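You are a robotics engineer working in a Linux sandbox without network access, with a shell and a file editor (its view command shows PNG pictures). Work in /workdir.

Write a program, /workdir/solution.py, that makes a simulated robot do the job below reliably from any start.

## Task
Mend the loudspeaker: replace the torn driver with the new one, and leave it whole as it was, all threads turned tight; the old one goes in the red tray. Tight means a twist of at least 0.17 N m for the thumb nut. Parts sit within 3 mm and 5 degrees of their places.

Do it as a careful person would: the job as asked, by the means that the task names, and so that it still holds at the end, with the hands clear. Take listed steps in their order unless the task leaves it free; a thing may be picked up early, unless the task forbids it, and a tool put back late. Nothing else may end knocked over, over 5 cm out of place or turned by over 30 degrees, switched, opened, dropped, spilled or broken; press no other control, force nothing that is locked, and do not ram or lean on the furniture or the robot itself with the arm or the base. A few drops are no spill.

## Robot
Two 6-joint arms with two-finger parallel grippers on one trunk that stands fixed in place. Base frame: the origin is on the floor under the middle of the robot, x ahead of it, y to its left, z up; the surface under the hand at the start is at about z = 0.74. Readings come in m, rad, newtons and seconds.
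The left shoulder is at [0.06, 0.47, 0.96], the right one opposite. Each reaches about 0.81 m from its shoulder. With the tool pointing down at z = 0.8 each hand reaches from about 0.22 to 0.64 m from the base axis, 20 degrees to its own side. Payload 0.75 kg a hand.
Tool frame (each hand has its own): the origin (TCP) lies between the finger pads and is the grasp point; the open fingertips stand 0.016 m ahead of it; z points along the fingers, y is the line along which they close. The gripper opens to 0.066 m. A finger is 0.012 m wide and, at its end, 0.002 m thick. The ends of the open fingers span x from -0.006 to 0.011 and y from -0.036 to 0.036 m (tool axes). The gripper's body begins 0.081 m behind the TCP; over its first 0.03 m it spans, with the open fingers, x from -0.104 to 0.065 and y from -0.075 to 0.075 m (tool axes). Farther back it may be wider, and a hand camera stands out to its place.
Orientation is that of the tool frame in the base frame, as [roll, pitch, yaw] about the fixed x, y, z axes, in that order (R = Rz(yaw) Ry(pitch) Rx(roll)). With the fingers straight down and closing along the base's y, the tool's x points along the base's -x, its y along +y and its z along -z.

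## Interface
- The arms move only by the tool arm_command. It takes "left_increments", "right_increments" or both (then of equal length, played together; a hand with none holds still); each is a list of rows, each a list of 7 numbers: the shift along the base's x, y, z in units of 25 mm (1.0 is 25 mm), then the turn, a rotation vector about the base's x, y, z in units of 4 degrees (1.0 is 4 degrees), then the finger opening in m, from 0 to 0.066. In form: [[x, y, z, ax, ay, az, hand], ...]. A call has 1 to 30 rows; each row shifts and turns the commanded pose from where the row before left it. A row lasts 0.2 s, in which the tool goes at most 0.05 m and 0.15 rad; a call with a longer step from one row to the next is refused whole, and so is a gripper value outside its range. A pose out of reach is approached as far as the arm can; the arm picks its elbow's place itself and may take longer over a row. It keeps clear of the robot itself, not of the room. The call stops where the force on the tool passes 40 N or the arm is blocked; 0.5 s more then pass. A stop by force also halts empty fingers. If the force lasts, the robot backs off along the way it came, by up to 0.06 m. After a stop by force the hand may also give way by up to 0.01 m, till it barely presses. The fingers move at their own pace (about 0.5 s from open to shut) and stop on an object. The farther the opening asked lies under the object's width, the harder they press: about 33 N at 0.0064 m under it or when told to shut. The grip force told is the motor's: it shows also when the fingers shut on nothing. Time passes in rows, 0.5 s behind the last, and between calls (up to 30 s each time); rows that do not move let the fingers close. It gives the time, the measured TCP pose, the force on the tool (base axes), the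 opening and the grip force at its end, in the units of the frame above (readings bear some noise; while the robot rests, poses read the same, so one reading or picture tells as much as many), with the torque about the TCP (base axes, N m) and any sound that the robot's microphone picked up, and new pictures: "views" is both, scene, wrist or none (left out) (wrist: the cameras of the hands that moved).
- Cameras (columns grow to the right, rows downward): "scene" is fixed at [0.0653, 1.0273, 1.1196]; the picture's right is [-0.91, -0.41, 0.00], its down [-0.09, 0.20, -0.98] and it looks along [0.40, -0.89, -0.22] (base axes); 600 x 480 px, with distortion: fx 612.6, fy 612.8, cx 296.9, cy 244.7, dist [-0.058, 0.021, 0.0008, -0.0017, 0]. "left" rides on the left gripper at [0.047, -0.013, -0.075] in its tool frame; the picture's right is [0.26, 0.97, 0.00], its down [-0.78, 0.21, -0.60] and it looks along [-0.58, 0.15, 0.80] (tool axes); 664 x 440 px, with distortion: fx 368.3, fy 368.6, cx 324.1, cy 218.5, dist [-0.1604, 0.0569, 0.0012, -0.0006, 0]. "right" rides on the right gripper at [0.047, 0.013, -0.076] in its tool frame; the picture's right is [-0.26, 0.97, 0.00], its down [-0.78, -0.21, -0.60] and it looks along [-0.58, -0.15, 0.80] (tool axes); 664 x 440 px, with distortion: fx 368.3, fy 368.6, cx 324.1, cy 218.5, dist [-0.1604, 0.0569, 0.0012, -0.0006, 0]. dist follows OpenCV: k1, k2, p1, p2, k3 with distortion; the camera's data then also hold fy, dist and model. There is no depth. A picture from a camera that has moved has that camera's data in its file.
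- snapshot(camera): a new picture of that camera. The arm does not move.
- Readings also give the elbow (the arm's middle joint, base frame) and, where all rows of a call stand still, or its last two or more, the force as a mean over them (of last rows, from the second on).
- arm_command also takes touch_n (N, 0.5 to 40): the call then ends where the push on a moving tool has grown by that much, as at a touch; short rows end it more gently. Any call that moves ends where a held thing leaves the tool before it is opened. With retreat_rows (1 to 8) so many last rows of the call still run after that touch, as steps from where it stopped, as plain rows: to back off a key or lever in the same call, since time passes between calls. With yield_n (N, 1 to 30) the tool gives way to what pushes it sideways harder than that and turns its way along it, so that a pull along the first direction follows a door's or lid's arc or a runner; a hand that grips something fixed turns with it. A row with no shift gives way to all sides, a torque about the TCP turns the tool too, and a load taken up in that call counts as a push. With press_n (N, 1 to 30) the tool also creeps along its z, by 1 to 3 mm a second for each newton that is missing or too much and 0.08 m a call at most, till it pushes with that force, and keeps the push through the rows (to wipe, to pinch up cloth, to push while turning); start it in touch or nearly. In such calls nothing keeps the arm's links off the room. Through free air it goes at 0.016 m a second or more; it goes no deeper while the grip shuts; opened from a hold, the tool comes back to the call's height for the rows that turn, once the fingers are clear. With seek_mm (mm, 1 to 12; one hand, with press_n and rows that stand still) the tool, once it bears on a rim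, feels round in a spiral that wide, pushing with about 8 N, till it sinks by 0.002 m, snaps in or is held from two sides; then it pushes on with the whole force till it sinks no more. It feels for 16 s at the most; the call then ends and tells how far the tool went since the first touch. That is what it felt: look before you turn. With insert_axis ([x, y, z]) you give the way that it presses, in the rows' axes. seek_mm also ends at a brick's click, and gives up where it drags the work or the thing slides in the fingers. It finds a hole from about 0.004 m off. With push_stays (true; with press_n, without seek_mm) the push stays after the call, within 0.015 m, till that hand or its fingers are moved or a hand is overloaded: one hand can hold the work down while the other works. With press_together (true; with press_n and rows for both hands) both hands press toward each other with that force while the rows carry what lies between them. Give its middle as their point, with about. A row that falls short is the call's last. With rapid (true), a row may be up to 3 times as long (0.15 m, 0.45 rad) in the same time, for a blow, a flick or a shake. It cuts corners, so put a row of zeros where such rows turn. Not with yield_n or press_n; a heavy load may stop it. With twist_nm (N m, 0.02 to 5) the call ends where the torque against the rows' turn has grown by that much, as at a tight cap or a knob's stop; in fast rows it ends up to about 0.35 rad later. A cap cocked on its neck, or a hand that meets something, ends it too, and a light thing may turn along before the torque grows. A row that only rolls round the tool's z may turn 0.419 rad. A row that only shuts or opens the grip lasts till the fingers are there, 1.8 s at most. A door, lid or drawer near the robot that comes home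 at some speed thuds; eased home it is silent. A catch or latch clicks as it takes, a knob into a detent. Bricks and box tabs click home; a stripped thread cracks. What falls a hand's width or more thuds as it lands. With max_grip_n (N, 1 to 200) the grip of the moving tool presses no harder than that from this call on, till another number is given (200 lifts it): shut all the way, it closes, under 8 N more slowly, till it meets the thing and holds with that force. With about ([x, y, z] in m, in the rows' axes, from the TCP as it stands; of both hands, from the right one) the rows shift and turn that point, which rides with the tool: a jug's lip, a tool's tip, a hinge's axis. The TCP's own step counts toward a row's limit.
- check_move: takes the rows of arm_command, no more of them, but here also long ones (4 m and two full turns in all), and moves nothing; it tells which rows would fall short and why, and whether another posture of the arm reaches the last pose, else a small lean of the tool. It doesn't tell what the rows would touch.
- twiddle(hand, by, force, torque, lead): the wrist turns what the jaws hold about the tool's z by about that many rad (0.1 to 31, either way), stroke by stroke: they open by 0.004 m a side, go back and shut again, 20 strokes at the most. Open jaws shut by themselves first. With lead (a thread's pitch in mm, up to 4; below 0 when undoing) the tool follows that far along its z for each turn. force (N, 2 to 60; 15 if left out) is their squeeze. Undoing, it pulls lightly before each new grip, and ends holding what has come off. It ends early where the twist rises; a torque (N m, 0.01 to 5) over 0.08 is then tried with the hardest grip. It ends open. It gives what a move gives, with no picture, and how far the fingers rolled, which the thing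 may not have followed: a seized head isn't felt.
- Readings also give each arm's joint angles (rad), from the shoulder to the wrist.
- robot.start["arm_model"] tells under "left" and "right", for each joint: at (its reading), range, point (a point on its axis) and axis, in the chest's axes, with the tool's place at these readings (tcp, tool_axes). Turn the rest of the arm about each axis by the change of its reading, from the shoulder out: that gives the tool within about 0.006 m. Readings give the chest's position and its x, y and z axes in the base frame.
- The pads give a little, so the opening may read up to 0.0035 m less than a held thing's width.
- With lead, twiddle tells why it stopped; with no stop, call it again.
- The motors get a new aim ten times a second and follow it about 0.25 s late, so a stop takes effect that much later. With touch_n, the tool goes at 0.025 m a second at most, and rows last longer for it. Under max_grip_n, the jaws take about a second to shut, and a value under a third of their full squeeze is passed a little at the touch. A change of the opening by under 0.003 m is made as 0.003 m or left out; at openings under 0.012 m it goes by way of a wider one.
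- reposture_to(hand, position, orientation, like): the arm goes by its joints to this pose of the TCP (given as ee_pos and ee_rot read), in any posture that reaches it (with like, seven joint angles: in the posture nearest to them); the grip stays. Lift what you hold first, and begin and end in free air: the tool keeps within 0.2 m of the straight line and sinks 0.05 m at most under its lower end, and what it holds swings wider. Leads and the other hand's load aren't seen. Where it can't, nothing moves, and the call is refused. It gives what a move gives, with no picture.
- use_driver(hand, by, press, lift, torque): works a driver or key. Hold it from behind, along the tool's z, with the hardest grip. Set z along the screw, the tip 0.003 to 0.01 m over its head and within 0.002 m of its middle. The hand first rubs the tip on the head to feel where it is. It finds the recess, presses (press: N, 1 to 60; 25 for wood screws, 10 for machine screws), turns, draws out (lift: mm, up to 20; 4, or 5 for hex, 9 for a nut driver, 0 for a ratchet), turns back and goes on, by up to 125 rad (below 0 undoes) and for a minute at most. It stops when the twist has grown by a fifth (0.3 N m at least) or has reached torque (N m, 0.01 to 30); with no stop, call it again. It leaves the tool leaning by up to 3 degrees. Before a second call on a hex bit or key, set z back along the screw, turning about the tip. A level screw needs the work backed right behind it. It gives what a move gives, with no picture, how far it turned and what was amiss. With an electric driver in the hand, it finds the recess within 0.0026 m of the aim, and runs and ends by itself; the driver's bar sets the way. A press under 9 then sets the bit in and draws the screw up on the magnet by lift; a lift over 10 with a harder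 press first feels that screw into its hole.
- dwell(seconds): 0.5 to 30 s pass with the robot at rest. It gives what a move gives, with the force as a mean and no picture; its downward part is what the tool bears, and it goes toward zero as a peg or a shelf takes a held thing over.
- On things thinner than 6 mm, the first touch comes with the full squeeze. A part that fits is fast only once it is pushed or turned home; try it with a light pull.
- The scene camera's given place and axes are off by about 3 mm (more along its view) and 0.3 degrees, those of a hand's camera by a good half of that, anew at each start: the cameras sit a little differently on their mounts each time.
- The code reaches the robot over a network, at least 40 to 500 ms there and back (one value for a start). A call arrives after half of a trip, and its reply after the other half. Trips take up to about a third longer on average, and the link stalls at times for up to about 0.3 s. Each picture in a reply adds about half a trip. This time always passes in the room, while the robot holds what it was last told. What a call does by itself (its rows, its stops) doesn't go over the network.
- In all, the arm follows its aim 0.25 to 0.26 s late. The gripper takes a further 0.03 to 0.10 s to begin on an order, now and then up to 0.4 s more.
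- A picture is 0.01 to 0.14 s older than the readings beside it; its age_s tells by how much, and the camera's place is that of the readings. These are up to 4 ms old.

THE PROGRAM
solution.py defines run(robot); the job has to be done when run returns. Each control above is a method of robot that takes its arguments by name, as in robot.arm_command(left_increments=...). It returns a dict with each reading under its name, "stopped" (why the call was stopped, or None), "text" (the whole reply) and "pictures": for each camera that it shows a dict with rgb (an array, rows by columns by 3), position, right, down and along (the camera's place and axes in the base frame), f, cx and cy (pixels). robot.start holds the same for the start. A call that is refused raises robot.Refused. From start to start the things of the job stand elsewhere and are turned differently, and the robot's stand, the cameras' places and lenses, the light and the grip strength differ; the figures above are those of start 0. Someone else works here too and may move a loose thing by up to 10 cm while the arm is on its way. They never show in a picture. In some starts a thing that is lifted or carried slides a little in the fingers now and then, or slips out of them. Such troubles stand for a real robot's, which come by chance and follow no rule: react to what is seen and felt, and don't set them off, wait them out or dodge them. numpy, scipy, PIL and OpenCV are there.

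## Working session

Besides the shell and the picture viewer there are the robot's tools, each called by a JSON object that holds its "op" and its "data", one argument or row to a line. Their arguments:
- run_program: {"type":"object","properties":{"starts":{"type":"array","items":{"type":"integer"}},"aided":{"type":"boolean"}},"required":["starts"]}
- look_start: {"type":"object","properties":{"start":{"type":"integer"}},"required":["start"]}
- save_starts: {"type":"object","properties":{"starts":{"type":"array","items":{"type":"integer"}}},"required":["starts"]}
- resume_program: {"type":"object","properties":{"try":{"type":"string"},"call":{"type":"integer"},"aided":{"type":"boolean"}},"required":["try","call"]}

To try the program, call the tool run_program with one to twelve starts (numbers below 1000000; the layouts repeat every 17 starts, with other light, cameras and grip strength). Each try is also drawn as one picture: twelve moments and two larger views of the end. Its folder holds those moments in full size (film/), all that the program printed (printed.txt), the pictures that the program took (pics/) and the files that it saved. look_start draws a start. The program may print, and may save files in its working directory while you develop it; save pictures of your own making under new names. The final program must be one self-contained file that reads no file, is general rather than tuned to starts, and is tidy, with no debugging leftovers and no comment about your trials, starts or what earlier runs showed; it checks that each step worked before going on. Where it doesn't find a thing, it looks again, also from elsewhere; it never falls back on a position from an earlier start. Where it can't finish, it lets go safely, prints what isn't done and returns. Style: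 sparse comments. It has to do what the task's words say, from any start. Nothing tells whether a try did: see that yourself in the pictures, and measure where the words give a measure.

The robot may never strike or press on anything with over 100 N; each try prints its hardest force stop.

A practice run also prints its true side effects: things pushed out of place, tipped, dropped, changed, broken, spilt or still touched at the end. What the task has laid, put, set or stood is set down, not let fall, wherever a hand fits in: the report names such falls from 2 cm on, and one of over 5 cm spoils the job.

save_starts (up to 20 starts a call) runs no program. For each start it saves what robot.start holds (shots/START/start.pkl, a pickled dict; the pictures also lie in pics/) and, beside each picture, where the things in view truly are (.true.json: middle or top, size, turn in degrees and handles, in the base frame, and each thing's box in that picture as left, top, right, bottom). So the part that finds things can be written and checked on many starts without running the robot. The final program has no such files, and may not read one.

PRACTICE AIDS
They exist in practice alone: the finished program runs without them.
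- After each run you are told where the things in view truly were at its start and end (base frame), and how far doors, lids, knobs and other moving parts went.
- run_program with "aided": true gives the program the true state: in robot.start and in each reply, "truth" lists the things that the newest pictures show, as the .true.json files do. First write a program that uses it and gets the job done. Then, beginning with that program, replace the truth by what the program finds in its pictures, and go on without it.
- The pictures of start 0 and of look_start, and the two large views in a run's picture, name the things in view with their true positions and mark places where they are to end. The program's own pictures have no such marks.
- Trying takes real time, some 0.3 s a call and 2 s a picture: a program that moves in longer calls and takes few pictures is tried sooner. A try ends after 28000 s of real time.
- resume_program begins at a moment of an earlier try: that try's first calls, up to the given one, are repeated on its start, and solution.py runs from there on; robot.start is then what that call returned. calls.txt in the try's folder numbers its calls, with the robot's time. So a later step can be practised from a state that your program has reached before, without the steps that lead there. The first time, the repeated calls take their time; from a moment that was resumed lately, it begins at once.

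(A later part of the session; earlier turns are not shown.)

```bash
cd /workdir && cat src/c_vision.py
```

```text
# ---------------------------------------------------------------- pictures and fitting shapes to them

CELL = 5 * MM
MAP = np.mgrid[0.15:0.9:CELL, -0.85:0.85:CELL, 0:1].transpose(1, 2, 3, 0)[:, :, 0]


class Picture:
    """A camera's picture, with its lens and the edges in it."""

    def __init__(self, data):
        self.rgb = np.ascontiguousarray(data["rgb"])
        self.height, self.width = self.rgb.shape[:2]
        self.focal = np.array([data["f"], data.get("fy", data["f"])])
        self.centre = np.array([data["cx"], data["cy"]])
        self.dist = np.array(data.get("dist", np.zeros(5)), float)
        axes = Rotation.from_matrix(np.c_[data["right"], data["down"], data["along"]]).as_matrix()
        self.told = pose(data["position"], axes)
        self.soft = cv2.GaussianBlur(self.rgb.astype(np.float32), (0, 0), 0.6) + 25
        self.covered = np.zeros((self.height, self.width), np.uint8)
        self.heeded = np.ones_like(self.covered)
        self.maps, self.mount, self.fingers, self.camera = {}, None, [], self.told

    def narrowed(self, marks):
        """A copy in which only the edges at the marked pixels count."""
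        narrow = copy(self)
        narrow.maps, narrow.heeded = {}, marks
        return narrow

    def project(self, points):
        x, y = (points[:, :2] / np.maximum(points[:, 2:], 1e-3)).T.clip(-1.6, 1.6)
        k1, k2, p1, p2, k3 = self.dist
        r2 = x * x + y * y
        radial = 1 + r2 * (k1 + r2 * (k2 + r2 * k3))
        bent = np.c_[x * radial + 2 * p1 * x * y + p2 * (r2 + 2 * x * x),
                     y * radial + p1 * (r2 + 2 * y * y) + 2 * p2 * x * y]
        return bent * self.focal + self.centre

    def slopes(self, points):
        """How the pixels move with the points: an array of n by 2 by 3."""
        pixels = self.project(points)
        return np.stack([self.project(points + 1e-5 * axis) - pixels for axis in np.eye(3)], 2) / 1e-5

    def rays(self, pixels):
        pixels = np.array(pixels, float).reshape(-1, 2)
        points = np.c_[(pixels - self.centre) / self.focal, np.ones(len(pixels))]
        for _ in range(12):
            points[:, :2] += (pixels - self.project(points)) / self.focal
        return points

    def cover(self, mount, opening):
        """Marks where the fingers stand in the picture."""
        self.mount = mount
        for points in finger_points(opening):
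            seen = apply(inv(mount), points)
            seen = seen[np.abs(seen[:, :2]).max(1) < 1.55 * seen[:, 2]]
            if len(seen) > 2:
                cv2.fillConvexPoly(self.covered, cv2.convexHull(self.project(seen).astype(np.int32)), 1)
        self.covered = cv2.dilate(self.covered, np.ones((7, 7), np.uint8))
        self.fingers = [ConvexHull(apply(inv(mount), piece)).equations for piece in finger_corners(opening + 2 * MM)]

    def shows(self, points, margin=4):
        u, v = self.project(points).T
        inside = (u > margin) & (u < self.width - 1 - margin) & (v > margin) & (v < self.height - 1 - margin)
        inside &= points[:, 2] > 0.03
        clear = self.covered[(v * inside).astype(int), (u * inside).astype(int)] == 0
        if self.fingers:
            between = inside & ~clear & (apply(self.mount, points)[:, 2] < FINGERTIP)
            for planes in self.fingers:
                rate = points[between] @ planes[:, :3].T + 1e-12
                at = -planes[:, 3] / rate
                between[between] = np.where(rate < 0, at, 0).max(1) > np.where(rate > 0, at, 1).min(1)
            clear |= between
        return inside & clear

    def sample(self, image, pixels):
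        grid = pixels.astype(np.float32).reshape(len(pixels), -1, 2)
        found = cv2.remap(image, grid[..., 0], grid[..., 1], cv2.INTER_LINEAR, borderMode=cv2.BORDER_REPLICATE)
        return found.reshape(pixels.shape[:-1] + image.shape[2:])

    def unrolled(self, image, height):
        """An image of this picture's size as a map of the level plane at that height, and where that is seen."""
        points = apply(inv(self.camera), MAP.reshape(-1, 3) + Z * height)
        return (self.sample(image, self.project(points).reshape(*MAP.shape[:2], 2)),
                self.shows(points).reshape(MAP.shape[:2]))

    def edge_map(self, blur):
        """For eight directions, how near each pixel is to an edge across that direction."""
        if blur not in self.maps:
            smooth = cv2.GaussianBlur(np.log(self.soft), (0, 0), 1.0)
            gx, gy = (cv2.Sobel(smooth, cv2.CV_32F, i, 1 - i, scale=1 / 8) for i in (1, 0))
            xx, yy, xy = (gx * gx).mean(2), (gy * gy).mean(2), (gx * gy).mean(2)
            angle = np.arctan2(2 * xy, xx - yy) / 2
            size = np.sqrt(np.hypot(xx - yy, 2 * xy))
            size = np.maximum(size - 1.5 * np.median(size), 0)
            size = size / (size + 0.04) * (self.covered == 0) * self.heeded
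            layers = []
            for k in range(8):
                layer = (size * np.exp(-(wrap(angle - k * np.pi / 8, np.pi) / 0.3) ** 2)).astype(np.float32)
                layer = cv2.dilate(layer, np.ones((2 * int(blur / 2) + 1,) * 2, np.uint8))
                layers.append(cv2.GaussianBlur(layer, (0, 0), blur / 2))
            self.maps[blur] = np.array(layers)
        return self.maps[blur]

    def crossings(self, pixels, normals, reach):
        """Offsets along the normals at which edges cross, and their strengths from 0 to 1."""
        at = np.arange(-reach - 1.0, reach + 1.01, 0.5)
        across = normals[:, ::-1] * [1, -1]
        line = pixels[:, None] + at[None, :, None] * normals[:, None]
        profile = sum(self.sample(self.soft, line + k * across[:, None]) for k in (-1.2, 0, 1.2)) / 3
        slope = np.sqrt(((profile[:, 2:] - profile[:, :-2]) ** 2).mean(2))
        before, here, after = slope[:, :-2], slope[:, 1:-1], slope[:, 2:]
        peak = (here > before) & (here >= after)
        offsets = at[2:-2] + 0.25 * (before - after) / np.minimum(before - 2 * here + after, -1e-9) * peak
        clear = np.maximum(here / profile[:, 2:-2].mean(2) - 0.012, 0) * peak * self.sample(self.heeded, line[:, 2:-2])
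        return offsets, clear / (clear + 0.04)


class Outline:
    """The visible edge points of a shape in a picture, and the picture's edges near them."""

    def __init__(self, picture, shape, in_camera, others, spacing=3.0):
        self.picture = picture
        eye = inv(in_camera)[:3, 3]
        rows = shape.edges(eye)
        points = apply(in_camera, rows[:, :3])
        pixels = picture.project(points)
        ahead = picture.project(points + rows[:, 3:6] @ in_camera[:3, :3].T * shape.STEP * MM)
        keep = rows[:, 6] * spacing < np.linalg.norm(ahead - pixels, axis=1)
        keep[keep] = picture.shows(points[keep])
        for other, where in [(shape, in_camera)] + others:
            local = inv(where)
            keep[keep] = ~other.hides(local[:3, 3], apply(local, points[keep]))
        self.points, self.weights, self.pixels = rows[keep, :3], rows[keep, 7], pixels[keep]
        self.normals = unit(ahead - pixels)[keep, ::-1] * [1, -1]
        self.layers = np.round(np.arctan2(*self.normals.T[::-1]) * 8 / np.pi).astype(int) % 8
        self.offsets = self.strengths = None

    def slopes(self, in_camera):
        """How the pixels move with a nudge of the shape in its own frame."""
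        moves = self.picture.slopes(apply(in_camera, self.points)) @ in_camera[:3, :3]
        return np.concatenate([np.cross(self.points[:, None], moves), moves], 2)

    def search(self, reach):
        self.offsets, self.strengths = self.picture.crossings(self.pixels, self.normals, reach)

    def misses(self, in_camera, width):
        """For each point the way to its best edge, and how well that edge agrees, from 0 to 1."""
        moved = ((self.picture.project(apply(in_camera, self.points)) - self.pixels) * self.normals).sum(1)
        miss = self.offsets - moved[:, None]
        agree = self.strengths * np.exp(-0.5 * (miss / width) ** 2)
        best = np.arange(len(miss)), agree.argmax(1)
        return miss[best], agree[best]


def sweep(picture, shape, middle, reach, yaws, things, count):
    """Slides a shape about the level plane through a pose; gives the poses at which its edges fit best."""
    back = inv(picture.camera)
    others = [(other, back @ where) for other, where in things]
    step = 3.5 * np.linalg.norm(apply(back, middle[:3, 3])) / picture.focal[0]
    offsets = np.mgrid[-6:7, -6:7, 0:1].reshape(3, -1).T * step
    cells = int(round(reach / (13 * step)))
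    layers = picture.edge_map(4)
    layers = layers - 0.7 * layers.mean(0)
    blank = cv2.distanceTransform(1 - picture.heeded, cv2.DIST_L2, 3) * step / 3.5
    found = []
    for cell in np.mgrid[-cells:cells + 1, -cells:cells + 1, 0:1].reshape(3, -1).T * 13 * step:
        place = apply(back, middle[:3, 3] + cell)
        if place[2] < 0.05 or np.abs(place[:2]).max() > 1.1 * place[2] + shape.size:
            continue
        if picture.sample(blank, picture.project(place[None]))[0] > shape.size + 9 * step:
            continue
        for yaw in yaws:
            where = pose(middle[:3, 3] + cell, turn(Z * yaw) @ middle[:3, :3])
            outline = Outline(picture, shape, back @ where, others, 6.0)
            if len(outline.points) > 7:
                points = apply(back @ where, outline.points) + (offsets @ back[:3, :3].T)[:, None]
                u, v = (picture.project(points.reshape(-1, 3)) + 0.5).astype(int).T.reshape(2, len(offsets), -1)
                inside = (u >= 0) & (u < picture.width) & (v >= 0) & (v < picture.height)
                scores = (layers[outline.layers, v * inside, u * inside] * inside) @ outline.weights
                scores /= outline.weights.sum() + 0.3 * shape.size / step + 4
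                found.append((scores.max(), shifted(where, offsets[scores.argmax()])))
    best = []
    for _, where in sorted(found, key=lambda f: -f[0]):
        if len(best) < count and all(np.linalg.norm((where - b)[:3, 3]) > 0.3 * shape.size for b in best):
            best.append(where)
    return best


def brassy(picture, but):
    """Marks the pixels at or next to brass, save those about the given places."""
    hues = np.log(cv2.GaussianBlur(picture.soft, (0, 0), 1.0)) @ np.array([[0, -1], [1, 2], [-1, -1]])
    brass = (hues - np.median(hues, axis=(0, 1)) > 0.2).all(2).astype(np.uint8)
    for place in but:
        seen = apply(inv(picture.camera), place)
        if seen[2] > 0.03:
            u, v = picture.project(seen[None])[0]
            cv2.circle(brass, (int(u), int(v)), int(17 * MM * picture.focal[0] / seen[2]), 0, -1)
    return cv2.dilate(brass, np.ones((7, 7), np.uint8))


def redness(pictures, height):
    """A map with 1 where the pictures show red, -1 where they show something else, 0 where it is dark or unseen."""
    total = np.zeros(MAP.shape[:2])
    for picture in pictures:
        colours, shown = picture.unrolled(np.log(picture.soft), height)
        total += shown * np.where(colours @ [1, -2, 1] > 0.3, 1, -1 * (colours.max(2) > np.log(120)))
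    return total.clip(-1, 1).astype(np.float32)


def match_rectangle(signs, size):
    """For each yaw and cell of a map of signs, how well a rectangle of that size fits there."""
    yaws = np.arange(0, 180, 6) * DEG
    grid = np.mgrid[-34:35, -34:35, 0:1].transpose(1, 2, 3, 0)[:, :, 0] * CELL
    scores = []
    for yaw in yaws:
        beyond = (np.abs(grid @ turn(Z * yaw))[..., :2] - np.array(size) / 2).max(2)
        stencil = np.where(beyond < 0, 1.0, -1.0 * (beyond < 0.025)) / (beyond < 0).sum()
        scores.append(cv2.filter2D(signs, -1, stencil, borderType=cv2.BORDER_CONSTANT))
    return yaws, np.array(scores)


def free_room(pictures, height, row):
    """A map of the distance to anything but bare table. Most of the cells that row marks are table."""
    bare = np.zeros(MAP.shape[:2], np.uint8)
    for picture in pictures:
        smooth = cv2.GaussianBlur(np.log(picture.soft), (0, 0), 1.8)
        slope = np.hypot(*(cv2.Sobel(smooth, cv2.CV_32F, i, 1 - i, scale=1 / 8) for i in (1, 0))).max(2)
        values, shown = picture.unrolled(np.dstack([smooth, cv2.dilate(slope, np.ones((3, 3), np.uint8))]), height)
        plain = shown & (values[..., 3] < 0.035)
        if (plain & row).sum() > 50:
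            off = values[..., :3] - np.median(values[plain & row, :3], axis=0)
            bare |= plain & (np.abs(off.mean(2)) < 0.22) & (np.ptp(off, axis=2) < 0.14)
    return cv2.distanceTransform(cv2.medianBlur(bare, 3), cv2.DIST_L2, 5) * CELL


class Fit:
    """Poses of cameras and things, fitted together to the edges in pictures and to what was known before."""

    EDGE_SIGMA = 1.5

    def __init__(self):
        self.poses, self.shapes, self.links, self.views = {}, {}, [], []
        self.covariance = None
        self.support = {}

    def add(self, name, where, covariance=None, shape=None, on=None):
        self.poses[name] = where if on is None else self.poses[on] @ where
        if shape is not None:
            self.shapes[name] = shape
        if covariance is not None:
            self.link(on, name, where, covariance)

    def link(self, on, name, where, covariance):
        self.links.append((on, name, inv(where), np.linalg.inv(covariance)))

    def view(self, picture, camera, names):
        self.views.append((picture, camera, list(names)))

    def between(self, a, b):
        return inv(self.poses[a]) @ self.poses[b]

    def columns(self, name):
        at = 6 * list(self.poses).index(name)
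        return slice(at, at + 6)

    def relative_slopes(self, a, b):
        slopes = np.zeros((6, 6 * len(self.poses)))
        slopes[:, self.columns(b)] = np.eye(6)
        if a is not None:
            slopes[:, self.columns(a)] = -adjoint(self.between(b, a))
        return slopes

    def doubt(self, a, b):
        slopes = self.relative_slopes(a, b)
        return slopes @ self.covariance @ slopes.T

    def outlines(self, spacing=3.0):
        found = []
        for picture, camera, names in self.views:
            placed = {name: (shape, self.between(camera, name)) for name, shape in self.shapes.items()}
            for name in names:
                outline = Outline(picture, *placed[name], [v for k, v in placed.items() if k != name], spacing)
                if len(outline.points) > 2:
                    found.append((camera, name, outline))
        return found

    def priors(self):
        size = 6 * len(self.poses)
        matrix, vector, cost = np.eye(size) * 1e-3, np.zeros(size), 0.0
        for on, name, back, information in self.links:
            miss = six_of(back @ (self.poses[name] if on is None else self.between(on, name)))
            slopes = self.relative_slopes(on, name)
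            matrix += slopes.T @ information @ slopes
            vector -= slopes.T @ information @ miss
            cost += miss @ information @ miss
        return matrix, vector, cost

    def step(self, change):
        self.poses = {name: p @ nudge(change[self.columns(name)]) for name, p in self.poses.items()}

    def refine(self, widths=(3.0, 1.5, 1.0)):
        """Returns the total agreement of the edges, less the strain on the links."""
        outlines = []
        for width in widths:
            outlines = self.outlines()
            for _, _, outline in outlines:
                outline.search(np.ceil(2.5 * width + 1))
            for _ in range(4):
                matrix, vector, _ = self.priors()
                for camera, name, outline in outlines:
                    in_camera = self.between(camera, name)
                    miss, agree = outline.misses(in_camera, width)
                    weights = agree * outline.weights / (self.EDGE_SIGMA * max(width, 1)) ** 2
                    own = np.einsum("ni,nij->nj", outline.normals, outline.slopes(in_camera))
                    slopes = self.relative_slopes(camera, name)
                    matrix += slopes.T @ (own.T * weights) @ own @ slopes
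                    vector += slopes.T @ (own.T @ (weights * miss))
                self.covariance = np.linalg.inv(matrix)
                self.step(self.covariance @ vector)
        self.support = {name: np.zeros(2) for name in self.shapes}
        for camera, name, outline in outlines:
            agree = outline.misses(self.between(camera, name), widths[-1])[1]
            self.support[name] += [agree @ outline.weights, outline.weights.sum()]
        return sum(s[0] for s in self.support.values()) - self.priors()[2]

    def share(self, name):
        found, sought = self.support[name]
        return found / max(sought, 1e-9)

    def guesses(self, count, rng):
        """Tries many poses that the links allow against blurred edge maps; returns the most promising."""
        matrix, vector, _ = self.priors()
        root = np.linalg.cholesky(np.linalg.inv(matrix))
        self.step(np.linalg.solve(matrix, vector))
        outlines = self.outlines(spacing=8.0)
        if not outlines:
            return [np.zeros(len(root))]
        moves = [o.slopes(self.between(c, n)) @ self.relative_slopes(c, n) @ root for c, n, o in outlines]
        stacked = np.concatenate(moves).reshape(-1, len(root))
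        power, ways = np.linalg.eigh(stacked.T @ stacked / len(stacked) * 2)
        ways, reach = ways[:, power > 0.3], np.sqrt(power[power > 0.3])
        if not len(reach) or reach.max() < 2.5:
            return [np.zeros(len(root))]
        moves = [(m @ ways).astype(np.float32) for m in moves]

        def scores(tries, blur):
            total = -0.25 * (tries ** 2).sum(1)
            for (_, _, outline), move in zip(outlines, moves):
                picture = outline.picture
                at = (outline.pixels[:, :, None] + 0.5).astype(np.float32) + move @ tries.T.astype(np.float32)
                u = at[:, 0].clip(0, picture.width - 1).astype(int)
                v = at[:, 1].clip(0, picture.height - 1).astype(int)
                total += outline.weights @ picture.edge_map(blur)[outline.layers[:, None], v, u]
            return total

        def distinct(tries, values, most, apart):
            chosen = []
            for t in tries[np.argsort(-values)[:400]]:
                if len(chosen) < most and all(np.linalg.norm((t - c) * reach) > apart for c in chosen):
                    chosen.append(t)
            return np.array(chosen)

        tries = np.vstack([np.zeros(len(reach)), rng.normal(size=(2500, len(reach))) * 1.2])
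        seeds = distinct(tries, scores(tries, 8), 10, 7)
        for blur, stride in (8, 4), (8, 2.5), (4, 2), (4, 1.3), (2, 1), (2, 0.6):
            tries = seeds[:, None] + rng.normal(size=(len(seeds), 90, len(reach))) * np.minimum(stride / reach, 0.6)
            tries[:, 0] = seeds
            values = scores(tries.reshape(-1, len(reach)), blur).reshape(len(seeds), -1)
            seeds = tries[np.arange(len(seeds)), values.argmax(1)]
        return [root @ ways @ t for t in distinct(seeds, values.max(1), count, 2.5)]

    def solve(self, count=3):
        results = []
        changes = self.guesses(count, np.random.default_rng(0))
        start = self.poses
        for change in changes:
            self.poses = start
            self.step(change)
            results.append((self.refine(), self.poses, self.covariance, self.support))
        score, self.poses, self.covariance, self.support = max(results, key=lambda r: r[0])
        return score
```

```bash
cd /workdir && cat src/d_arm.py
```

```text
# ---------------------------------------------------------------- the arms

JOINTS = [0, 1, 3, 4, 5, 6]
DOWN = np.diag([-1.0, 1.0, -1.0])
OPEN = 0.066
PAD = np.array([2.5, 0, 11]) * MM
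EASY_LOAD, MOST_LOAD = 1.0, 1.11


class Trouble(Exception):
    pass


def pointing(heading, lean=0.0):
    """Tool axes: the camera looks toward heading and the fingers lean that way from straight down."""
    return turn(Z * heading) @ turn(-Y * lean) @ DOWN


def holding(point, axes, pad=PAD):
    return pose(point - axes @ pad, axes)


def heading_of(tool):
    return np.arctan2(-tool[0, 1], tool[1, 1])


class Chain:
    """The joints of one arm, counted the same way round for both."""

    def __init__(self, model, chest):
        axes = unit(np.array(model["axis"])[JOINTS]) @ chest[:3, :3].T
        self.tool = chest @ pose(model["tcp"], Rotation.from_matrix(np.array(model["tool_axes"]).T).as_matrix())
        self.signs = np.sign([axes[0, 2], 1, 1, 1, 1, axes[5] @ self.tool[:3, 2]])
        self.zero = np.array(model["at"])[JOINTS] * self.signs
        self.axes = axes * self.signs[:, None]
        self.points = apply(chest, np.array(model["point"])[JOINTS])
        self.shoulder, elbow, wrist = self.points[[1, 2, 4]]
        self.upper, self.fore = np.linalg.norm(elbow - self.shoulder), np.linalg.norm(wrist - elbow)
        self.wrist_in_tool = apply(inv(self.tool), wrist)

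    def frames(self, q):
        """The tool's pose, and each joint's axis and a point on it."""
        where, axes, points = np.eye(4), np.empty((6, 3)), np.empty((6, 3))
        for j in range(6):
            axes[j], points[j] = where[:3, :3] @ self.axes[j], apply(where, self.points[j])
            spin = turn(self.axes[j] * (q[j] - self.zero[j]))
            where = where @ pose(self.points[j] - spin @ self.points[j], spin)
        return where @ self.tool, axes, points

    def at(self, q):
        return self.frames(q)[0]

    def jacobian(self, q):
        tool, axes, points = self.frames(q)
        return tool, np.r_[axes.T, np.cross(axes, tool[:3, 3] - points).T]

    def slack(self, tool):
        """How much farther the arm could stretch."""
        return self.upper + self.fore - np.linalg.norm(apply(tool, self.wrist_in_tool) - self.shoulder)

    def limbs(self, tool):
        """The level way toward the wrist, and where the elbow and the wrist are from the shoulder."""
        wrist = apply(tool, self.wrist_in_tool) - self.shoulder
        out, far = unit(wrist * [1, 1, 0]), np.linalg.norm(wrist)
        fold = np.arccos(min((self.upper ** 2 + far ** 2 - self.fore ** 2) / (2 * self.upper * far), 1))
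        slope = np.arcsin(wrist[2] / far) + fold
        return out, self.upper * (out * np.cos(slope) + Z * np.sin(slope)), wrist

    def load(self, tool, laden):
        """The moment of the weights about the shoulder, in kg m."""
        out, elbow, wrist = self.limbs(tool)
        return out @ (0.92 * elbow + 0.95 * wrist + (0.23 + 0.33 * laden) * (tool[:3, 3] - self.shoulder))

    def bend(self, tool):
        """The angle between the forearm and the fingers. A straight wrist can't steer."""
        _, elbow, wrist = self.limbs(tool)
        return np.arccos(np.clip(unit(wrist - elbow) @ tool[:3, 2], -1, 1))

    def azimuth(self, place):
        return np.arctan2(place[1] - self.shoulder[1], place[0] - self.shoulder[0])

    def distances(self, places):
        return np.linalg.norm((places - self.shoulder)[..., :2], axis=-1)

    def solve(self, target, q):
        q = np.array(q, float)
        for _ in range(50):
            tool, jacobian = self.jacobian(q)
            miss = np.r_[turn_of(target[:3, :3] @ tool[:3, :3].T), target[:3, 3] - tool[:3, 3]]
            change = np.linalg.solve(jacobian.T @ jacobian + 1e-5 * np.eye(6), jacobian.T @ miss)
            q += change * min(1, 0.4 / max(np.abs(change).max(), 1e-9))
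            q[2] = max(q[2], 0.22)
            if np.abs(change).max() < 1e-5:
                break
        q[5] = wrap(q[5])
        return q


class Calibration:
    """A Kalman filter over where the cabinet stands and how the arms and their cameras differ from the readings."""

    OFFSET, SAG, MOUNT, LOCAL = slice(0, 6), slice(6, 12), slice(12, 18), slice(18, 24)
    CABINET = slice(48, 52)
    LOCAL_SIGMA = np.r_[np.full(3, 0.2 * DEG), np.full(3, 0.6 * MM)]

    def __init__(self):
        arm = np.r_[np.array([0.6, 0.6, 0.8, 1.5, 1.5, 2.0]) * DEG, np.array([0, 1.5, 2, 3, 3, 0]) * DEG + 1e-6,
                    np.full(3, 0.25 * DEG), np.full(3, 2 * MM), self.LOCAL_SIGMA]
        self.state = np.zeros(52)
        self.covariance = np.diag(np.r_[arm, arm, np.ones(4)] ** 2)

    def cabinet(self, state=None):
        x, y, z, yaw = (self.state if state is None else state)[self.CABINET]
        return level((x, y, z), yaw)

    def set_cabinet(self, place, yaw):
        self.state[self.CABINET] = np.r_[place, yaw]
        self.covariance[self.CABINET] = self.covariance[:, self.CABINET] = 0
        self.loosen_cabinet(6 * MM, 1.5 * DEG, 2 * MM)

    def loosen_cabinet(self, side, yaw, height=0.0):
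        self.covariance[self.CABINET, self.CABINET] += np.diag([side, side, height, yaw]) ** 2

    def drift(self, first, keep):
        at = np.arange(first, first + 24)[self.LOCAL]
        self.state[at] *= keep
        self.covariance[at] *= keep
        self.covariance[:, at] *= keep
        self.covariance[at, at] += (1 - keep ** 2) * self.LOCAL_SIGMA ** 2

    def expect(self, function):
        """The pose that a function of the state gives, its covariance, and its slopes."""
        where = function(self.state)
        back = inv(where)
        slopes = np.array([six_of(back @ function(self.state + 1e-6 * e)) / 1e-6 for e in np.eye(52)]).T
        return where, slopes @ self.covariance @ slopes.T + spread(0.03, 0.03, 0.1, 0.1), slopes

    def learn(self, expected, found, doubt):
        where, covariance, slopes = expected
        gain = self.covariance @ slopes.T @ np.linalg.inv(covariance)
        self.state += gain @ six_of(inv(where) @ found)
        self.covariance -= gain @ (covariance - doubt) @ gain.T
        self.covariance = (self.covariance + self.covariance.T) / 2


class Arm:
    """Moves one hand to true poses, allowing for calibration and for the joints' sag and friction."""

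    WINDUP = np.array([40, 40, 70, 40, 50, 40]) * 1e-3
    JUMP = np.array([1.2, 2.5, 4, 3, 3, 3]) * 1e-3

    def __init__(self, robot, side, calibration):
        self.robot, self.side, self.calibration = robot, side, calibration
        self.first = 0 if side == "left" else 24
        self.sign = 1 if side == "left" else -1
        start = robot.start
        chest = pose(start["chest position"], Rotation.from_matrix(np.array(start["chest axes"]).T).as_matrix())
        self.chain = Chain(start["arm_model"][side], chest)
        self.q = None
        self.take(start)
        self.told_mount = inv(self.read) @ Picture(start["pictures"][side]).told
        self.opening, self.laden = OPEN, False
        self.lose_aim()

    def take(self, reply):
        self.reply = reply
        self.read = pose(reply[self.side + "_ee_pos"],
                         Rotation.from_euler("xyz", reply[self.side + "_ee_rot"]).as_matrix())
        self.width = reply[self.side + "_gripper_width"]
        self.squeeze = reply[self.side + "_grasp_force"]
        self.force = np.array(reply.get(self.side + "_mean force", reply[self.side + "_ft_force"]))
        self.torque = np.array(reply[self.side + "_ft_torque"])
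        self.stopped = reply["stopped"] or ("out of reach" if "out of reach" in reply["text"] else None)
        q = np.array(reply[self.side + "_joint angles"])[JOINTS] * self.chain.signs
        q = self.chain.solve(self.read, q)
        if self.q is not None:
            self.calibration.drift(self.first, np.exp(-0.02 - np.abs(q - self.q) @ [8, 5, 3, 3, 3, 1.5]))
        self.q = q

    def lose_aim(self):
        """After a stop the commanded pose can only be guessed, till the next reposture."""
        self.aim, self.aim_known = self.chain.at(self.q + self.band(self.q)[1]), False

    def own(self, state):
        return (self.calibration.state if state is None else state)[self.first:self.first + 24]

    def error(self, q, state=None):
        """The true tool pose in the frame of the pose that is read."""
        own = self.own(state)
        tool, axes, points = self.chain.frames(q)
        masses = np.array([tool[:3, 3], (points[2] + points[4]) / 2, points[4], *[(points[5] + tool[:3, 3]) / 2] * 3])
        levers = (np.cross(masses - points, -Z) * axes).sum(1) / [1, 0.3, 0.3, 0.3, 0.3, 1]
        bent = self.chain.at(q + own[Calibration.OFFSET] + own[Calibration.SAG] * levers)
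        return inv(tool) @ bent @ nudge(own[Calibration.LOCAL])

    def tool(self, state=None):
        return self.read @ self.error(self.q, state)

    def mount(self, state=None):
        return self.told_mount @ nudge(self.own(state)[Calibration.MOUNT])

    def camera(self, state=None):
        return self.tool(state) @ self.mount(state)

    def plan(self, target):
        """The joint readings at which the tool is truly at the target."""
        q, reading = self.q, target
        if np.linalg.norm(six_of(inv(self.read) @ target)) > 0.5:
            q = np.array([self.chain.azimuth(target[:3, 3]), 0.4, 1.4, 0, 1.3, 0])
        for _ in range(2):
            q = self.chain.solve(reading, q)
            reading = target @ inv(self.error(q))
        return self.chain.solve(reading, q)

    def reaches(self, target, slack=13 * MM):
        return self.chain.slack(target) > slack

    def allows(self, target):
        """Tells whether the wrist's joints keep off their ends there."""
        return (np.abs(self.plan(target)[3:] - [0, 0.18, 0]) < [2.8, 1.9, 2.9]).all()

    def within_reach(self, target, slack):
        """The target, drawn in toward the shoulder or pushed away from it where need be."""
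        out = unit((target[:3, 3] - self.chain.shoulder) * [1, 1, 0])
        target = shifted(target, out * max(0.22 - (target[:3, 3] - self.chain.shoulder) @ out, 0))
        for _ in range(200):
            target = target if self.reaches(target, slack) else shifted(target, -2 * MM * out)
        return target

    def lean_for(self, place, point, slack):
        """The least lean at which a point of the tool gets to a place."""
        heading = self.chain.azimuth(place)
        return next((lean for lean in np.arange(50) * DEG
                     if self.reaches(holding(place, pointing(heading, lean), point), slack)), np.inf)

    def call(self, control, **arguments):
        try:
            self.take(getattr(self.robot, control)(**arguments))
        except self.robot.Refused as refusal:
            raise Trouble(f"the {self.side} arm refused a move: {refusal}")
        if self.stopped:
            self.lose_aim()
            raise Trouble(f"the {self.side} arm fell short: {self.stopped}")

    def rows(self, aims, openings=None, **options):
        """Leads the commanded pose through the given poses."""
        openings = [self.opening] * len(aims) if openings is None else openings
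        self.opening = openings[-1]
        steps = []
        for a, b, opening in zip([self.aim] + aims, aims, openings):
            shift, spin = b[:3, 3] - a[:3, 3], turn_of(b[:3, :3] @ a[:3, :3].T)
            roll = np.linalg.norm(np.cross(spin, a[:3, 2])) < 1e-5
            count = int(max(np.linalg.norm(shift) / 0.048, np.linalg.norm(spin) / (0.418 if roll else 0.145))) + 1
            steps += [[*shift / count / 0.025, *spin / count / (4 * DEG), opening]] * count
        for at in range(0, len(steps), 30):
            self.call("arm_command", **{self.side + "_increments": np.array(steps[at:at + 30]).tolist()},
                      views="none", **options)
        self.aim = aims[-1]

    def band(self, q):
        """The least and the greatest lead of the command over the joints at which friction holds them still."""
        load = self.chain.load(self.chain.at(q), self.laden)
        rising = np.interp(load, [0.2, 0.9, 1.05, 1.14], [-14, -39, -51, -63])
        sinking = np.interp(load, [0.5, 0.9, 1.1], [-2, -7, -13])
        return np.array([[-2, rising, -15 - 6 * self.laden, -3, -3, -3],
                         [2, sinking, -2 - 6 * self.laden, 3, 3, 3]]) * 1e-3

    def eased(self, high=0.0):
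        """The command under which the arm pushes least. A grip tends to lift the hand, so it errs downward."""
        least, most = self.band(self.q)
        share = np.clip(0.6 + 0.06 * high / MM, 0.45, 0.85)
        return self.chain.at(self.q + least + (most - least) * [0.5, share, 0.5, 0.5, 0.5, 0.5])

    def lead(self, q, least=0.004):
        """The joint angles to command, so that the joints come to rest at q."""
        change, (low, high) = q - self.q, self.band(q)
        lag = (self.chain.solve(self.aim, self.q) - self.q).clip(low - self.WINDUP, high + self.WINDUP)
        lag[1] = max(lag[1], low[1] - 0.008)
        wanted = np.where(change > 0, high, low)
        share = np.where((wanted - lag) * change > 0, np.abs(change) / least, np.abs(change) / 0.05 - 0.5)
        return q + lag + (wanted - lag) * share.clip(0, 1)

    def reposture(self, target):
        """Goes by the joints, in free air."""
        q = self.lead(self.plan(target))
        aim = self.chain.at(q)
        self.call("reposture_to", hand=self.side, position=aim[:3, 3].tolist(),
                  like=np.insert(q * self.chain.signs, 2, 0).tolist(),
                  orientation=Rotation.from_matrix(aim[:3, :3]).as_euler("xyz").tolist())
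        self.aim, self.aim_known = aim, True

    def regain_aim(self):
        if not self.aim_known:
            self.reposture(self.tool())

    def move(self, target, opening=None, pace=0.025, most_lead=np.inf):
        """One straight move. Its first row takes up the friction, so that all joints start together.

        A wide turn follows the joints. That tilts the hand on the way, so it is lifted by what a held part may dip.
        """
        if opening is not None:
            self.opening = opening
        q = self.plan(target)
        last = self.lead(q)
        first = self.q + last - q
        last[1] = max(last[1], self.q[1] - most_lead)
        start, end = self.chain.at(first), self.chain.at(last)
        shift, spin = end[:3, 3] - start[:3, 3], turn_of(inv(start) @ end)
        rolled = np.abs(last - first)[[0, 3, 5]].sum()
        wide = rolled > 1.5
        heave = (first[1] - last[1]) * (self.chain.load(self.read, self.laden) > EASY_LOAD)
        count = int(max(np.linalg.norm(shift) / pace, (wide * rolled + np.linalg.norm(spin)) / 0.13, heave / 0.02)) + 1
        aims = []
        for t in np.linspace(0, 1, count + 1):
            straight = start[:3, :3] @ turn(t * spin)
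            axes = self.chain.at(first + t * (last - first))[:3, :3] if wide else straight
            dip = 0.08 * np.linalg.norm((axes @ straight.T)[2, :2])
            aims.append(pose(start[:3, 3] + t * shift + Z * dip, axes))
        self.rows(aims + [end])

    def rolled(self, by, start):
        """Commanded poses that turn the wrist alone, clockwise from above."""
        return [start @ level((0, 0, 0), by * t) for t in np.linspace(0, 1, int(abs(by) / 0.417) + 2)[1:]]

    def miss(self, target, point=PAD):
        """How far a point of the tool is from where the target puts it, and the tool's turn from the target."""
        tool = self.tool()
        return apply(target, point) - apply(tool, point), turn_of(target[:3, :3] @ tool[:3, :3].T)

    def errors(self, target, point, limits):
        """The turn and the shift that are missing (outward, sideways, up) in units of the limits, and their slopes."""
        ways = turn(Z * self.chain.azimuth(target[:3, 3])).T
        shift, spin = self.miss(target, point)
        tool, slopes = self.chain.jacobian(self.q)
        slopes[3:] -= cross_matrix(tool[:3, :3] @ point) @ slopes[:3]
        scale = np.kron(np.eye(2), ways) / (np.array(limits) * np.repeat([DEG, MM], 3))[:, None]
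        return scale @ np.r_[spin, shift], scale @ slopes

    def correct(self, target, point, limits):
        """Moves only the joints that help, since every joint that is moved jumps a little."""
        error, slopes = self.errors(target, point, limits)
        weights = (slopes ** 2).sum(0)
        best = np.inf, None
        for used in np.array(list(np.ndindex((2,) * 6)))[1:]:
            free = slopes * used
            change = np.linalg.solve(free.T @ free + np.diag(0.01 * weights), free.T @ error)
            cost = ((error - slopes @ change) ** 2).sum() + weights @ (used * self.JUMP ** 2 + 0.01 * change ** 2)
            if change[1] >= 0 or self.chain.load(self.read, self.laden) < MOST_LOAD:
                best = min(best, (cost, change), key=lambda option: option[0])
        change = best[1] * min(1, 0.1 / np.abs(best[1]).max())
        if np.abs(change).max() > 5e-4:
            self.rows([self.chain.at(self.lead(self.q + change, least=0.001))])

    def settle(self, target, point, limits, tries=5):
        """The limits are in degrees and millimetres."""
        for left in range(tries, -1, -1):
            error = self.errors(target, point, limits)[0]
            if max(np.hypot(*error[:2]), abs(error[2]), np.hypot(*error[3:5]), abs(error[5])) < 1:
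                return True
            if left:
                self.correct(target, point, limits)
        return False

    def rise(self):
        """The joint change for each metre that the shoulder alone lifts the tool, and a steep way close to that."""
        way = self.chain.jacobian(self.q)[1][3:, 1]
        slant = way[:2] / way[2]
        return np.eye(6)[1] / way[2], np.r_[slant / max(np.linalg.norm(slant) / 0.25, 1), 1]

    def climb(self, target, point):
        """Goes up in steps: a loaded shoulder stalls if it is led too far, and the hand then drifts inward."""
        out, aside = turn(Z * self.chain.azimuth(target[:3, 3])) @ X, 0.5 * MM
        for _ in range(7):
            left = self.miss(target, point)[0][2]
            if left < 4 * MM:
                break
            step = shifted(target, -Z * (left - 16 * MM) * (left > 22 * MM))
            self.move(shifted(step, out * aside), pace=0.008, most_lead=0.074)
            aside = np.clip(aside + 0.7 * self.miss(step, point)[0] @ out, -5 * MM, 5 * MM)

    def sink(self, target, point=PAD, short=1 * MM, limits=(2, 2, 2, 1.2, 1.2, 1.5)):
        """Goes down in steps till the point is that close above the target, or held up. No limits, no steering."""
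        if -self.miss(target, point)[0][2] > 13 * MM + max(short, 0):
            self.move(shifted(target, self.rise()[1] * (7 * MM + max(short, 0))), pace=0.012)
        gaps = []
        while len(gaps) < 14:
            gaps.append(-self.miss(target, point)[0][2])
            if gaps[-1] < short:
                return True
            back = 2 if self.force[2] > 7 else 4
            if len(gaps) >= back and gaps[-back] - gaps[-1] < 0.4 * MM * back:
                break
            down, (joints, way) = np.clip(gaps[-1] - short, 2 * MM, 4 * MM), self.rise()
            if limits and np.abs(self.errors(shifted(target, way * gaps[-1]), point, limits)[0][2:]).max() > 1:
                self.correct(shifted(target, way * (gaps[-1] - down)), point, limits)
            else:
                self.rows([self.chain.at(self.lead(self.q - joints * down, least=0.001))])
        return False

    def holds(self, part):
        return abs(self.width - part.width) < 4 * MM

    def grip(self, opening):
        self.rows([self.eased()] * 3, [self.opening, opening, opening])

    def picture(self, reply=None):
        picture = Picture((reply or self.robot.snapshot(camera=self.side))["pictures"][self.side])
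        picture.cover(self.mount(), self.width)
        picture.camera = self.camera()
        return picture

    def calibrate_mount(self, reply):
        """Finds the camera's place on the hand from the fingers in its picture. Tells whether they were seen."""
        picture = Picture(reply["pictures"][self.side])
        expected = self.calibration.expect(lambda state: inv(self.mount(state)))
        fit = Fit()
        fit.add("camera", np.eye(4), spread(1e-3, 1e-3, 1e-3, 1e-3))
        fit.add("fingers", *expected[:2], fingers_shape(self.width), on="camera")
        fit.view(picture, "camera", ["fingers"])
        fit.solve()
        seen = fit.share("fingers") > 0.68
        if seen:
            self.calibration.learn(expected, fit.between("camera", "fingers"), fit.doubt("camera", "fingers"))
        return seen
```

```bash
cd /workdir && cat src/e_bench.py
```

```text
# ---------------------------------------------------------------- what is where

WORK_AREA = np.array([0.47, 0, 0.74])
FIXED = spread(1e-3, 1e-3, 1e-3, 1e-3)
SEATED = spread(0.2, 0.7, 0.6, 0.2)
THREADED = spread(0.3, 0.1, 0.15, 0.6)
RESTING = spread(0.4, 2, 1.5, 0.4)
ON_TABLE = spread(0.8, 3, 4.5, 2.5)
ASTRAY = spread(4, 4, 4.5, 4.5)
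SLID = spread(6, 6, 5, 6)
GRIPPED = np.diag(np.r_[np.array([1.2, 5, 1.5]) * DEG, np.array([1.5, 0.5, 1.5]) * MM] ** 2)


class Part:
    """A loose part. It is on the "studs", the "baffle", the "table" or an arm, or it is "astray" or "lost".

    Its pose is given in the frame of the cabinet or the tool where these carry it, else in the base frame.
    """

    def __init__(self, name, shape, seat=(0, 0, 0), hold=0, width=0, foot=0, holes=(0,), headings=None):
        self.name, self.shape = name, shape
        self.seat, self.hold, self.width = pose(np.array(seat) * MM), Z * hold * MM, width * MM
        self.foot, self.holes = foot * MM, np.outer(holes, Y) * MM
        self.round, self.headings = headings is None, np.array(headings or [0]) * DEG
        self.on, self.where = "studs", self.seat
        self.store = None
        self.share = self.sought = 0.0

    @property
    def held(self):
        return isinstance(self.on, Arm)

    @property
    def seen(self):
        return self.share > 0.4 and self.sought > 15

    def tipped(self, tilt):
        """The pose of a nut or sleeve that touches a level plane at that tilt."""
        axes = turn(Y * tilt)
        return pose(-Z * (self.shape.edges(Z)[:, :3] @ axes[2]).min(), axes)


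class Bench:
    """Keeps track of the cabinet and the parts through the hands' cameras."""

    def __init__(self, robot):
        self.robot = robot
        self.calibration = Calibration()
        self.calibration.set_cabinet(WORK_AREA + Z * CABINET_HEIGHT * MM, 0)
        self.arms = [Arm(robot, side, self.calibration) for side in ("left", "right")]
        self.cabinet_shape = cabinet_shape()
        studs = {"left": STUD_Y, "right": -STUD_Y}
        nut, sleeve, driver = nut_shape(), sleeve_shape(), driver_shape()
        self.nuts = [Part(k + " nut", nut, (0, y, 31), 8, 25) for k, y in studs.items()]
        self.sleeves = [Part(k + " sleeve", sleeve, (0, y, 4), 12, 15) for k, y in studs.items()]
        ears = STUD_Y, -STUD_Y
        self.guard = Part("guard", guard_shape(), (0, 0, 26), 13, 31, 0, ears, [0])
        self.torn, self.new = (Part(k + " driver", driver, (0, 0, 0), 3, 20, DRIVER_FOOT, ears, headings)
                               for k, headings in (("torn", [0, 20, 30, 40, 50]), ("new", [10, 20, 30, 40])))
        self.tray = Part("red tray", tray_shape(), headings=[0])
        self.new.on = self.tray.on = "lost"
        self.parts = self.nuts + self.sleeves + [self.guard, self.torn, self.new, self.tray]
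        self.cabinet_seen = False

    @property
    def cabinet(self):
        return self.calibration.cabinet()

    @property
    def table_height(self):
        return self.cabinet[2, 3] - CABINET_HEIGHT * MM

    def place_of(self, part):
        if part.held:
            return part.on.tool() @ part.where
        return self.cabinet @ part.where if part.on in ("studs", "baffle") else part.where

    def jostled(self):
        self.calibration.loosen_cabinet(1.5 * MM, 1 * DEG)

    def look(self, arm, picture=None):
        """Takes a picture and corrects the calibration and the poses of all that it shows."""
        picture = picture or arm.picture()
        calibration = self.calibration
        expected = calibration.expect(lambda state: inv(arm.camera(state)) @ calibration.cabinet(state))
        fit = Fit()
        fit.add("camera", arm.camera(), FIXED)
        fit.add("cabinet", *expected[:2], self.cabinet_shape, on="camera")
        for part in self.parts:
            place, yaw = part.where[:3, 3], yaw_of(part.where)
            if part.on is arm:
                moved = adjoint(inv(part.where) @ pose(PAD))
                fit.add(part.name, inv(arm.mount()) @ part.where, moved @ GRIPPED @ moved.T, part.shape, on="camera")
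            elif part.on == "studs":
                fit.add(part.name, level([*part.seat[:2, 3], place[2]], yaw), THREADED if part in self.nuts else SEATED,
                        part.shape, on="cabinet")
            elif part.on == "baffle":
                fit.add(part.name, level([*place[:2], part.foot], yaw), RESTING, part.shape, on="cabinet")
            elif part.on == "table" and np.linalg.norm(place - arm.camera()[:3, 3]) < 0.33:
                fit.add(part.name, level(place, yaw), ON_TABLE, part.shape)
            elif part.on == "astray" and np.linalg.norm(place - arm.camera()[:3, 3]) < 0.25:
                fit.add(part.name, part.where, ASTRAY, part.shape)
        fit.view(picture, "camera", fit.shapes)
        fit.solve()
        self.cabinet_seen = fit.support["cabinet"][0] > 25 and fit.share("cabinet") > 0.35
        if self.cabinet_seen:
            calibration.learn(expected, fit.between("camera", "cabinet"), fit.doubt("camera", "cabinet"))
        for part in self.parts:
            part.share = part.sought = 0.0
            if part.name in fit.poses:
                part.share, part.sought = fit.share(part.name), fit.support[part.name][1]
                if part.seen and part.on in ("studs", "baffle"):
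                    part.where = fit.between("cabinet", part.name)
                elif part.seen:
                    part.where = (arm.mount() if part.on is arm else arm.camera()) @ fit.between("camera", part.name)
        picture.camera = arm.camera()
        return picture

    def scene(self):
        return Picture(self.robot.snapshot(camera="scene")["pictures"]["scene"])

    def things(self, but=None):
        """The shapes and poses of all that is known, but one part."""
        return [(self.cabinet_shape, self.cabinet)] + [(part.shape, self.place_of(part)) for part in self.parts
                                                       if part is not but and part.on != "lost"]

    def seek(self, picture, part, where, doubt):
        """Looks for a part about a pose. Gives how sure that is (0 to 1), the evidence, and the pose that fits."""
        fit = Fit()
        fit.add("camera", picture.camera, FIXED)
        for number, (shape, place) in enumerate(self.things(but=part)):
            fit.add(number, place, FIXED, shape)
        fit.add(part.name, where, doubt, part.shape)
        fit.view(picture, "camera", [part.name])
        score = fit.solve()
        found, sought = fit.support[part.name]
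        return found / (sought + 10), score - 0.35 * sought, fit.poses[part.name]

    def put(self, part, on, where):
        """Notes what carries a part, and its pose in the base frame."""
        part.on, part.where = on, np.eye(4)
        part.where = inv(self.place_of(part)) @ where

    def find_cabinet(self, picture, near, reach):
        """Looks for the cabinet, with what stands on it, within that reach of a place. Tells whether it was found."""
        middle = pose(np.r_[near[:2], self.cabinet[2, 3]])
        found = [(-np.inf, 0, middle)]
        for rough in sweep(picture, self.cabinet_shape, middle, reach, np.arange(-40, 50, 10) * DEG, [], 3):
            for yaw in yaw_of(rough), wrap(yaw_of(rough) + np.pi / 2, np.pi):
                fit = Fit()
                fit.add("camera", picture.camera, FIXED)
                fit.add("cabinet", level(rough[:3, 3], yaw), spread(0.2, 4, 10, 2), self.cabinet_shape)
                for part in self.parts:
                    if part.on in ("studs", "baffle"):
                        fit.add(part.name, part.where, SEATED, part.shape, on="cabinet")
                fit.view(picture, "camera", fit.shapes)
                found.append((fit.solve(2), fit.share("cabinet"), fit.poses["cabinet"]))
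        _, share, where = max(found, key=lambda f: f[0])
        if share > 0.3:
            self.calibration.set_cabinet(np.r_[where[:2, 3], middle[2, 3]], yaw_of(where))
        return share > 0.3

    def find_tray(self, pictures):
        """Finds the tray by its colour, then by its edges in the first picture. Tells whether it is in a new place."""
        yaws, scores = match_rectangle(redness(pictures, self.table_height + 0.02), TRAY_SIZE)
        best = np.unravel_index(scores.argmax(), scores.shape)
        if scores[best] < 0.5:
            return False
        if self.tray.on == "table":
            near = np.linalg.norm(MAP - self.tray.where[:3, 3] * [1, 1, 0], axis=2) < 0.015
            if scores[:, near].max(initial=0) > scores[best] - 0.12:
                return False
        starts = [level(MAP[best[1:]] + Z * self.table_height, yaws[best[0]] + more) for more in (0, np.pi / 2)]
        sure, _, where = max((self.seek(pictures[0], self.tray, start, spread(0.3, 5, 12, 2)) for start in starts),
                             key=lambda f: f[0])
        self.put(self.tray, "table", where if sure > 0.35 else starts[0])
        return True

    def vacant(self, part, where):
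        """Tells whether a place is free of the other parts, for which the part might be mistaken."""
        low = where[2, 3] < self.cabinet[2, 3] - 0.03
        others = [other for other in self.parts if other not in (part, self.tray) and other.on != "lost"]
        return all(np.linalg.norm((where - self.place_of(other))[:2, 3]) > 0.7 * max(part.shape.size, other.shape.size)
                   for other in others if other.shape is part.shape or low and other.on == "table")

    def landings(self, part, near):
        """Ways in which a part may have come to rest: what it is on then, a pose and the doubt about it."""
        table, top = pose([*near[:2], self.table_height + part.foot]), pose([*near[:2], self.cabinet[2, 3]])
        if not part.round:
            askew = shifted(top, Z * (part.seat[2, 3] + 6 * MM))
            return [("table", table, spread(0.5, 4, 4, 2)), ("astray", askew, spread(8, 4, 4, 6))]
        planes = [table, top] + [shifted(top, Z * 0.03)] * (self.guard.on == "studs")
        tilts = (0, 55, 90, 125, 180) if part in self.nuts else (0,)
        return [("astray", plane @ part.tipped(tilt * DEG), spread(8 if tilt % 180 else 3, 4, 4, 4))
                for plane in planes for tilt in tilts]

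    def spot(self, picture, part, near, reach, least=0):
        """Looks for a part at its seat and within that reach of a place. Tells whether it was found."""
        things, cabinet = self.things(but=part), self.cabinet
        sure, _, where = self.seek(picture, part, cabinet @ part.seat, spread(1, 2, 1.5, 3))
        if sure > 0.5 and self.vacant(part, where):
            self.put(part, "studs", where)
            return True
        if part in self.nuts:
            known = [apply(self.place_of(nut), nut.hold) for nut in self.nuts if nut.on != "lost"]
            picture = picture.narrowed(brassy(picture, but=known))
        found = []
        for on, middle, doubt in self.landings(part, near):
            span, steps = (360 if abs(middle[2, 2]) < 0.9 else 1, (30, 10)) if part.round else (180, (60, 5))
            coarse, fine = (np.arange(0, span, step) * DEG for step in steps)
            for where in sweep(picture, part.shape, middle, reach, coarse, things, 3):
                over_cabinet = np.abs(apply(inv(cabinet), where[:3, 3])[:2]).max() < CABINET_HALF
                if over_cabinet == (where[2, 3] > cabinet[2, 3] - 0.03):
                    for turned in sweep(picture, part.shape, where, 0, fine, things, 1):
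                        found.append((*self.seek(picture, part, turned, doubt), on))
        for sure, evidence, where, on in sorted(found, key=lambda f: -f[1]):
            if sure > 0.45 and evidence > least and self.vacant(part, where):
                self.put(part, on, where)
                return True
        return False
```

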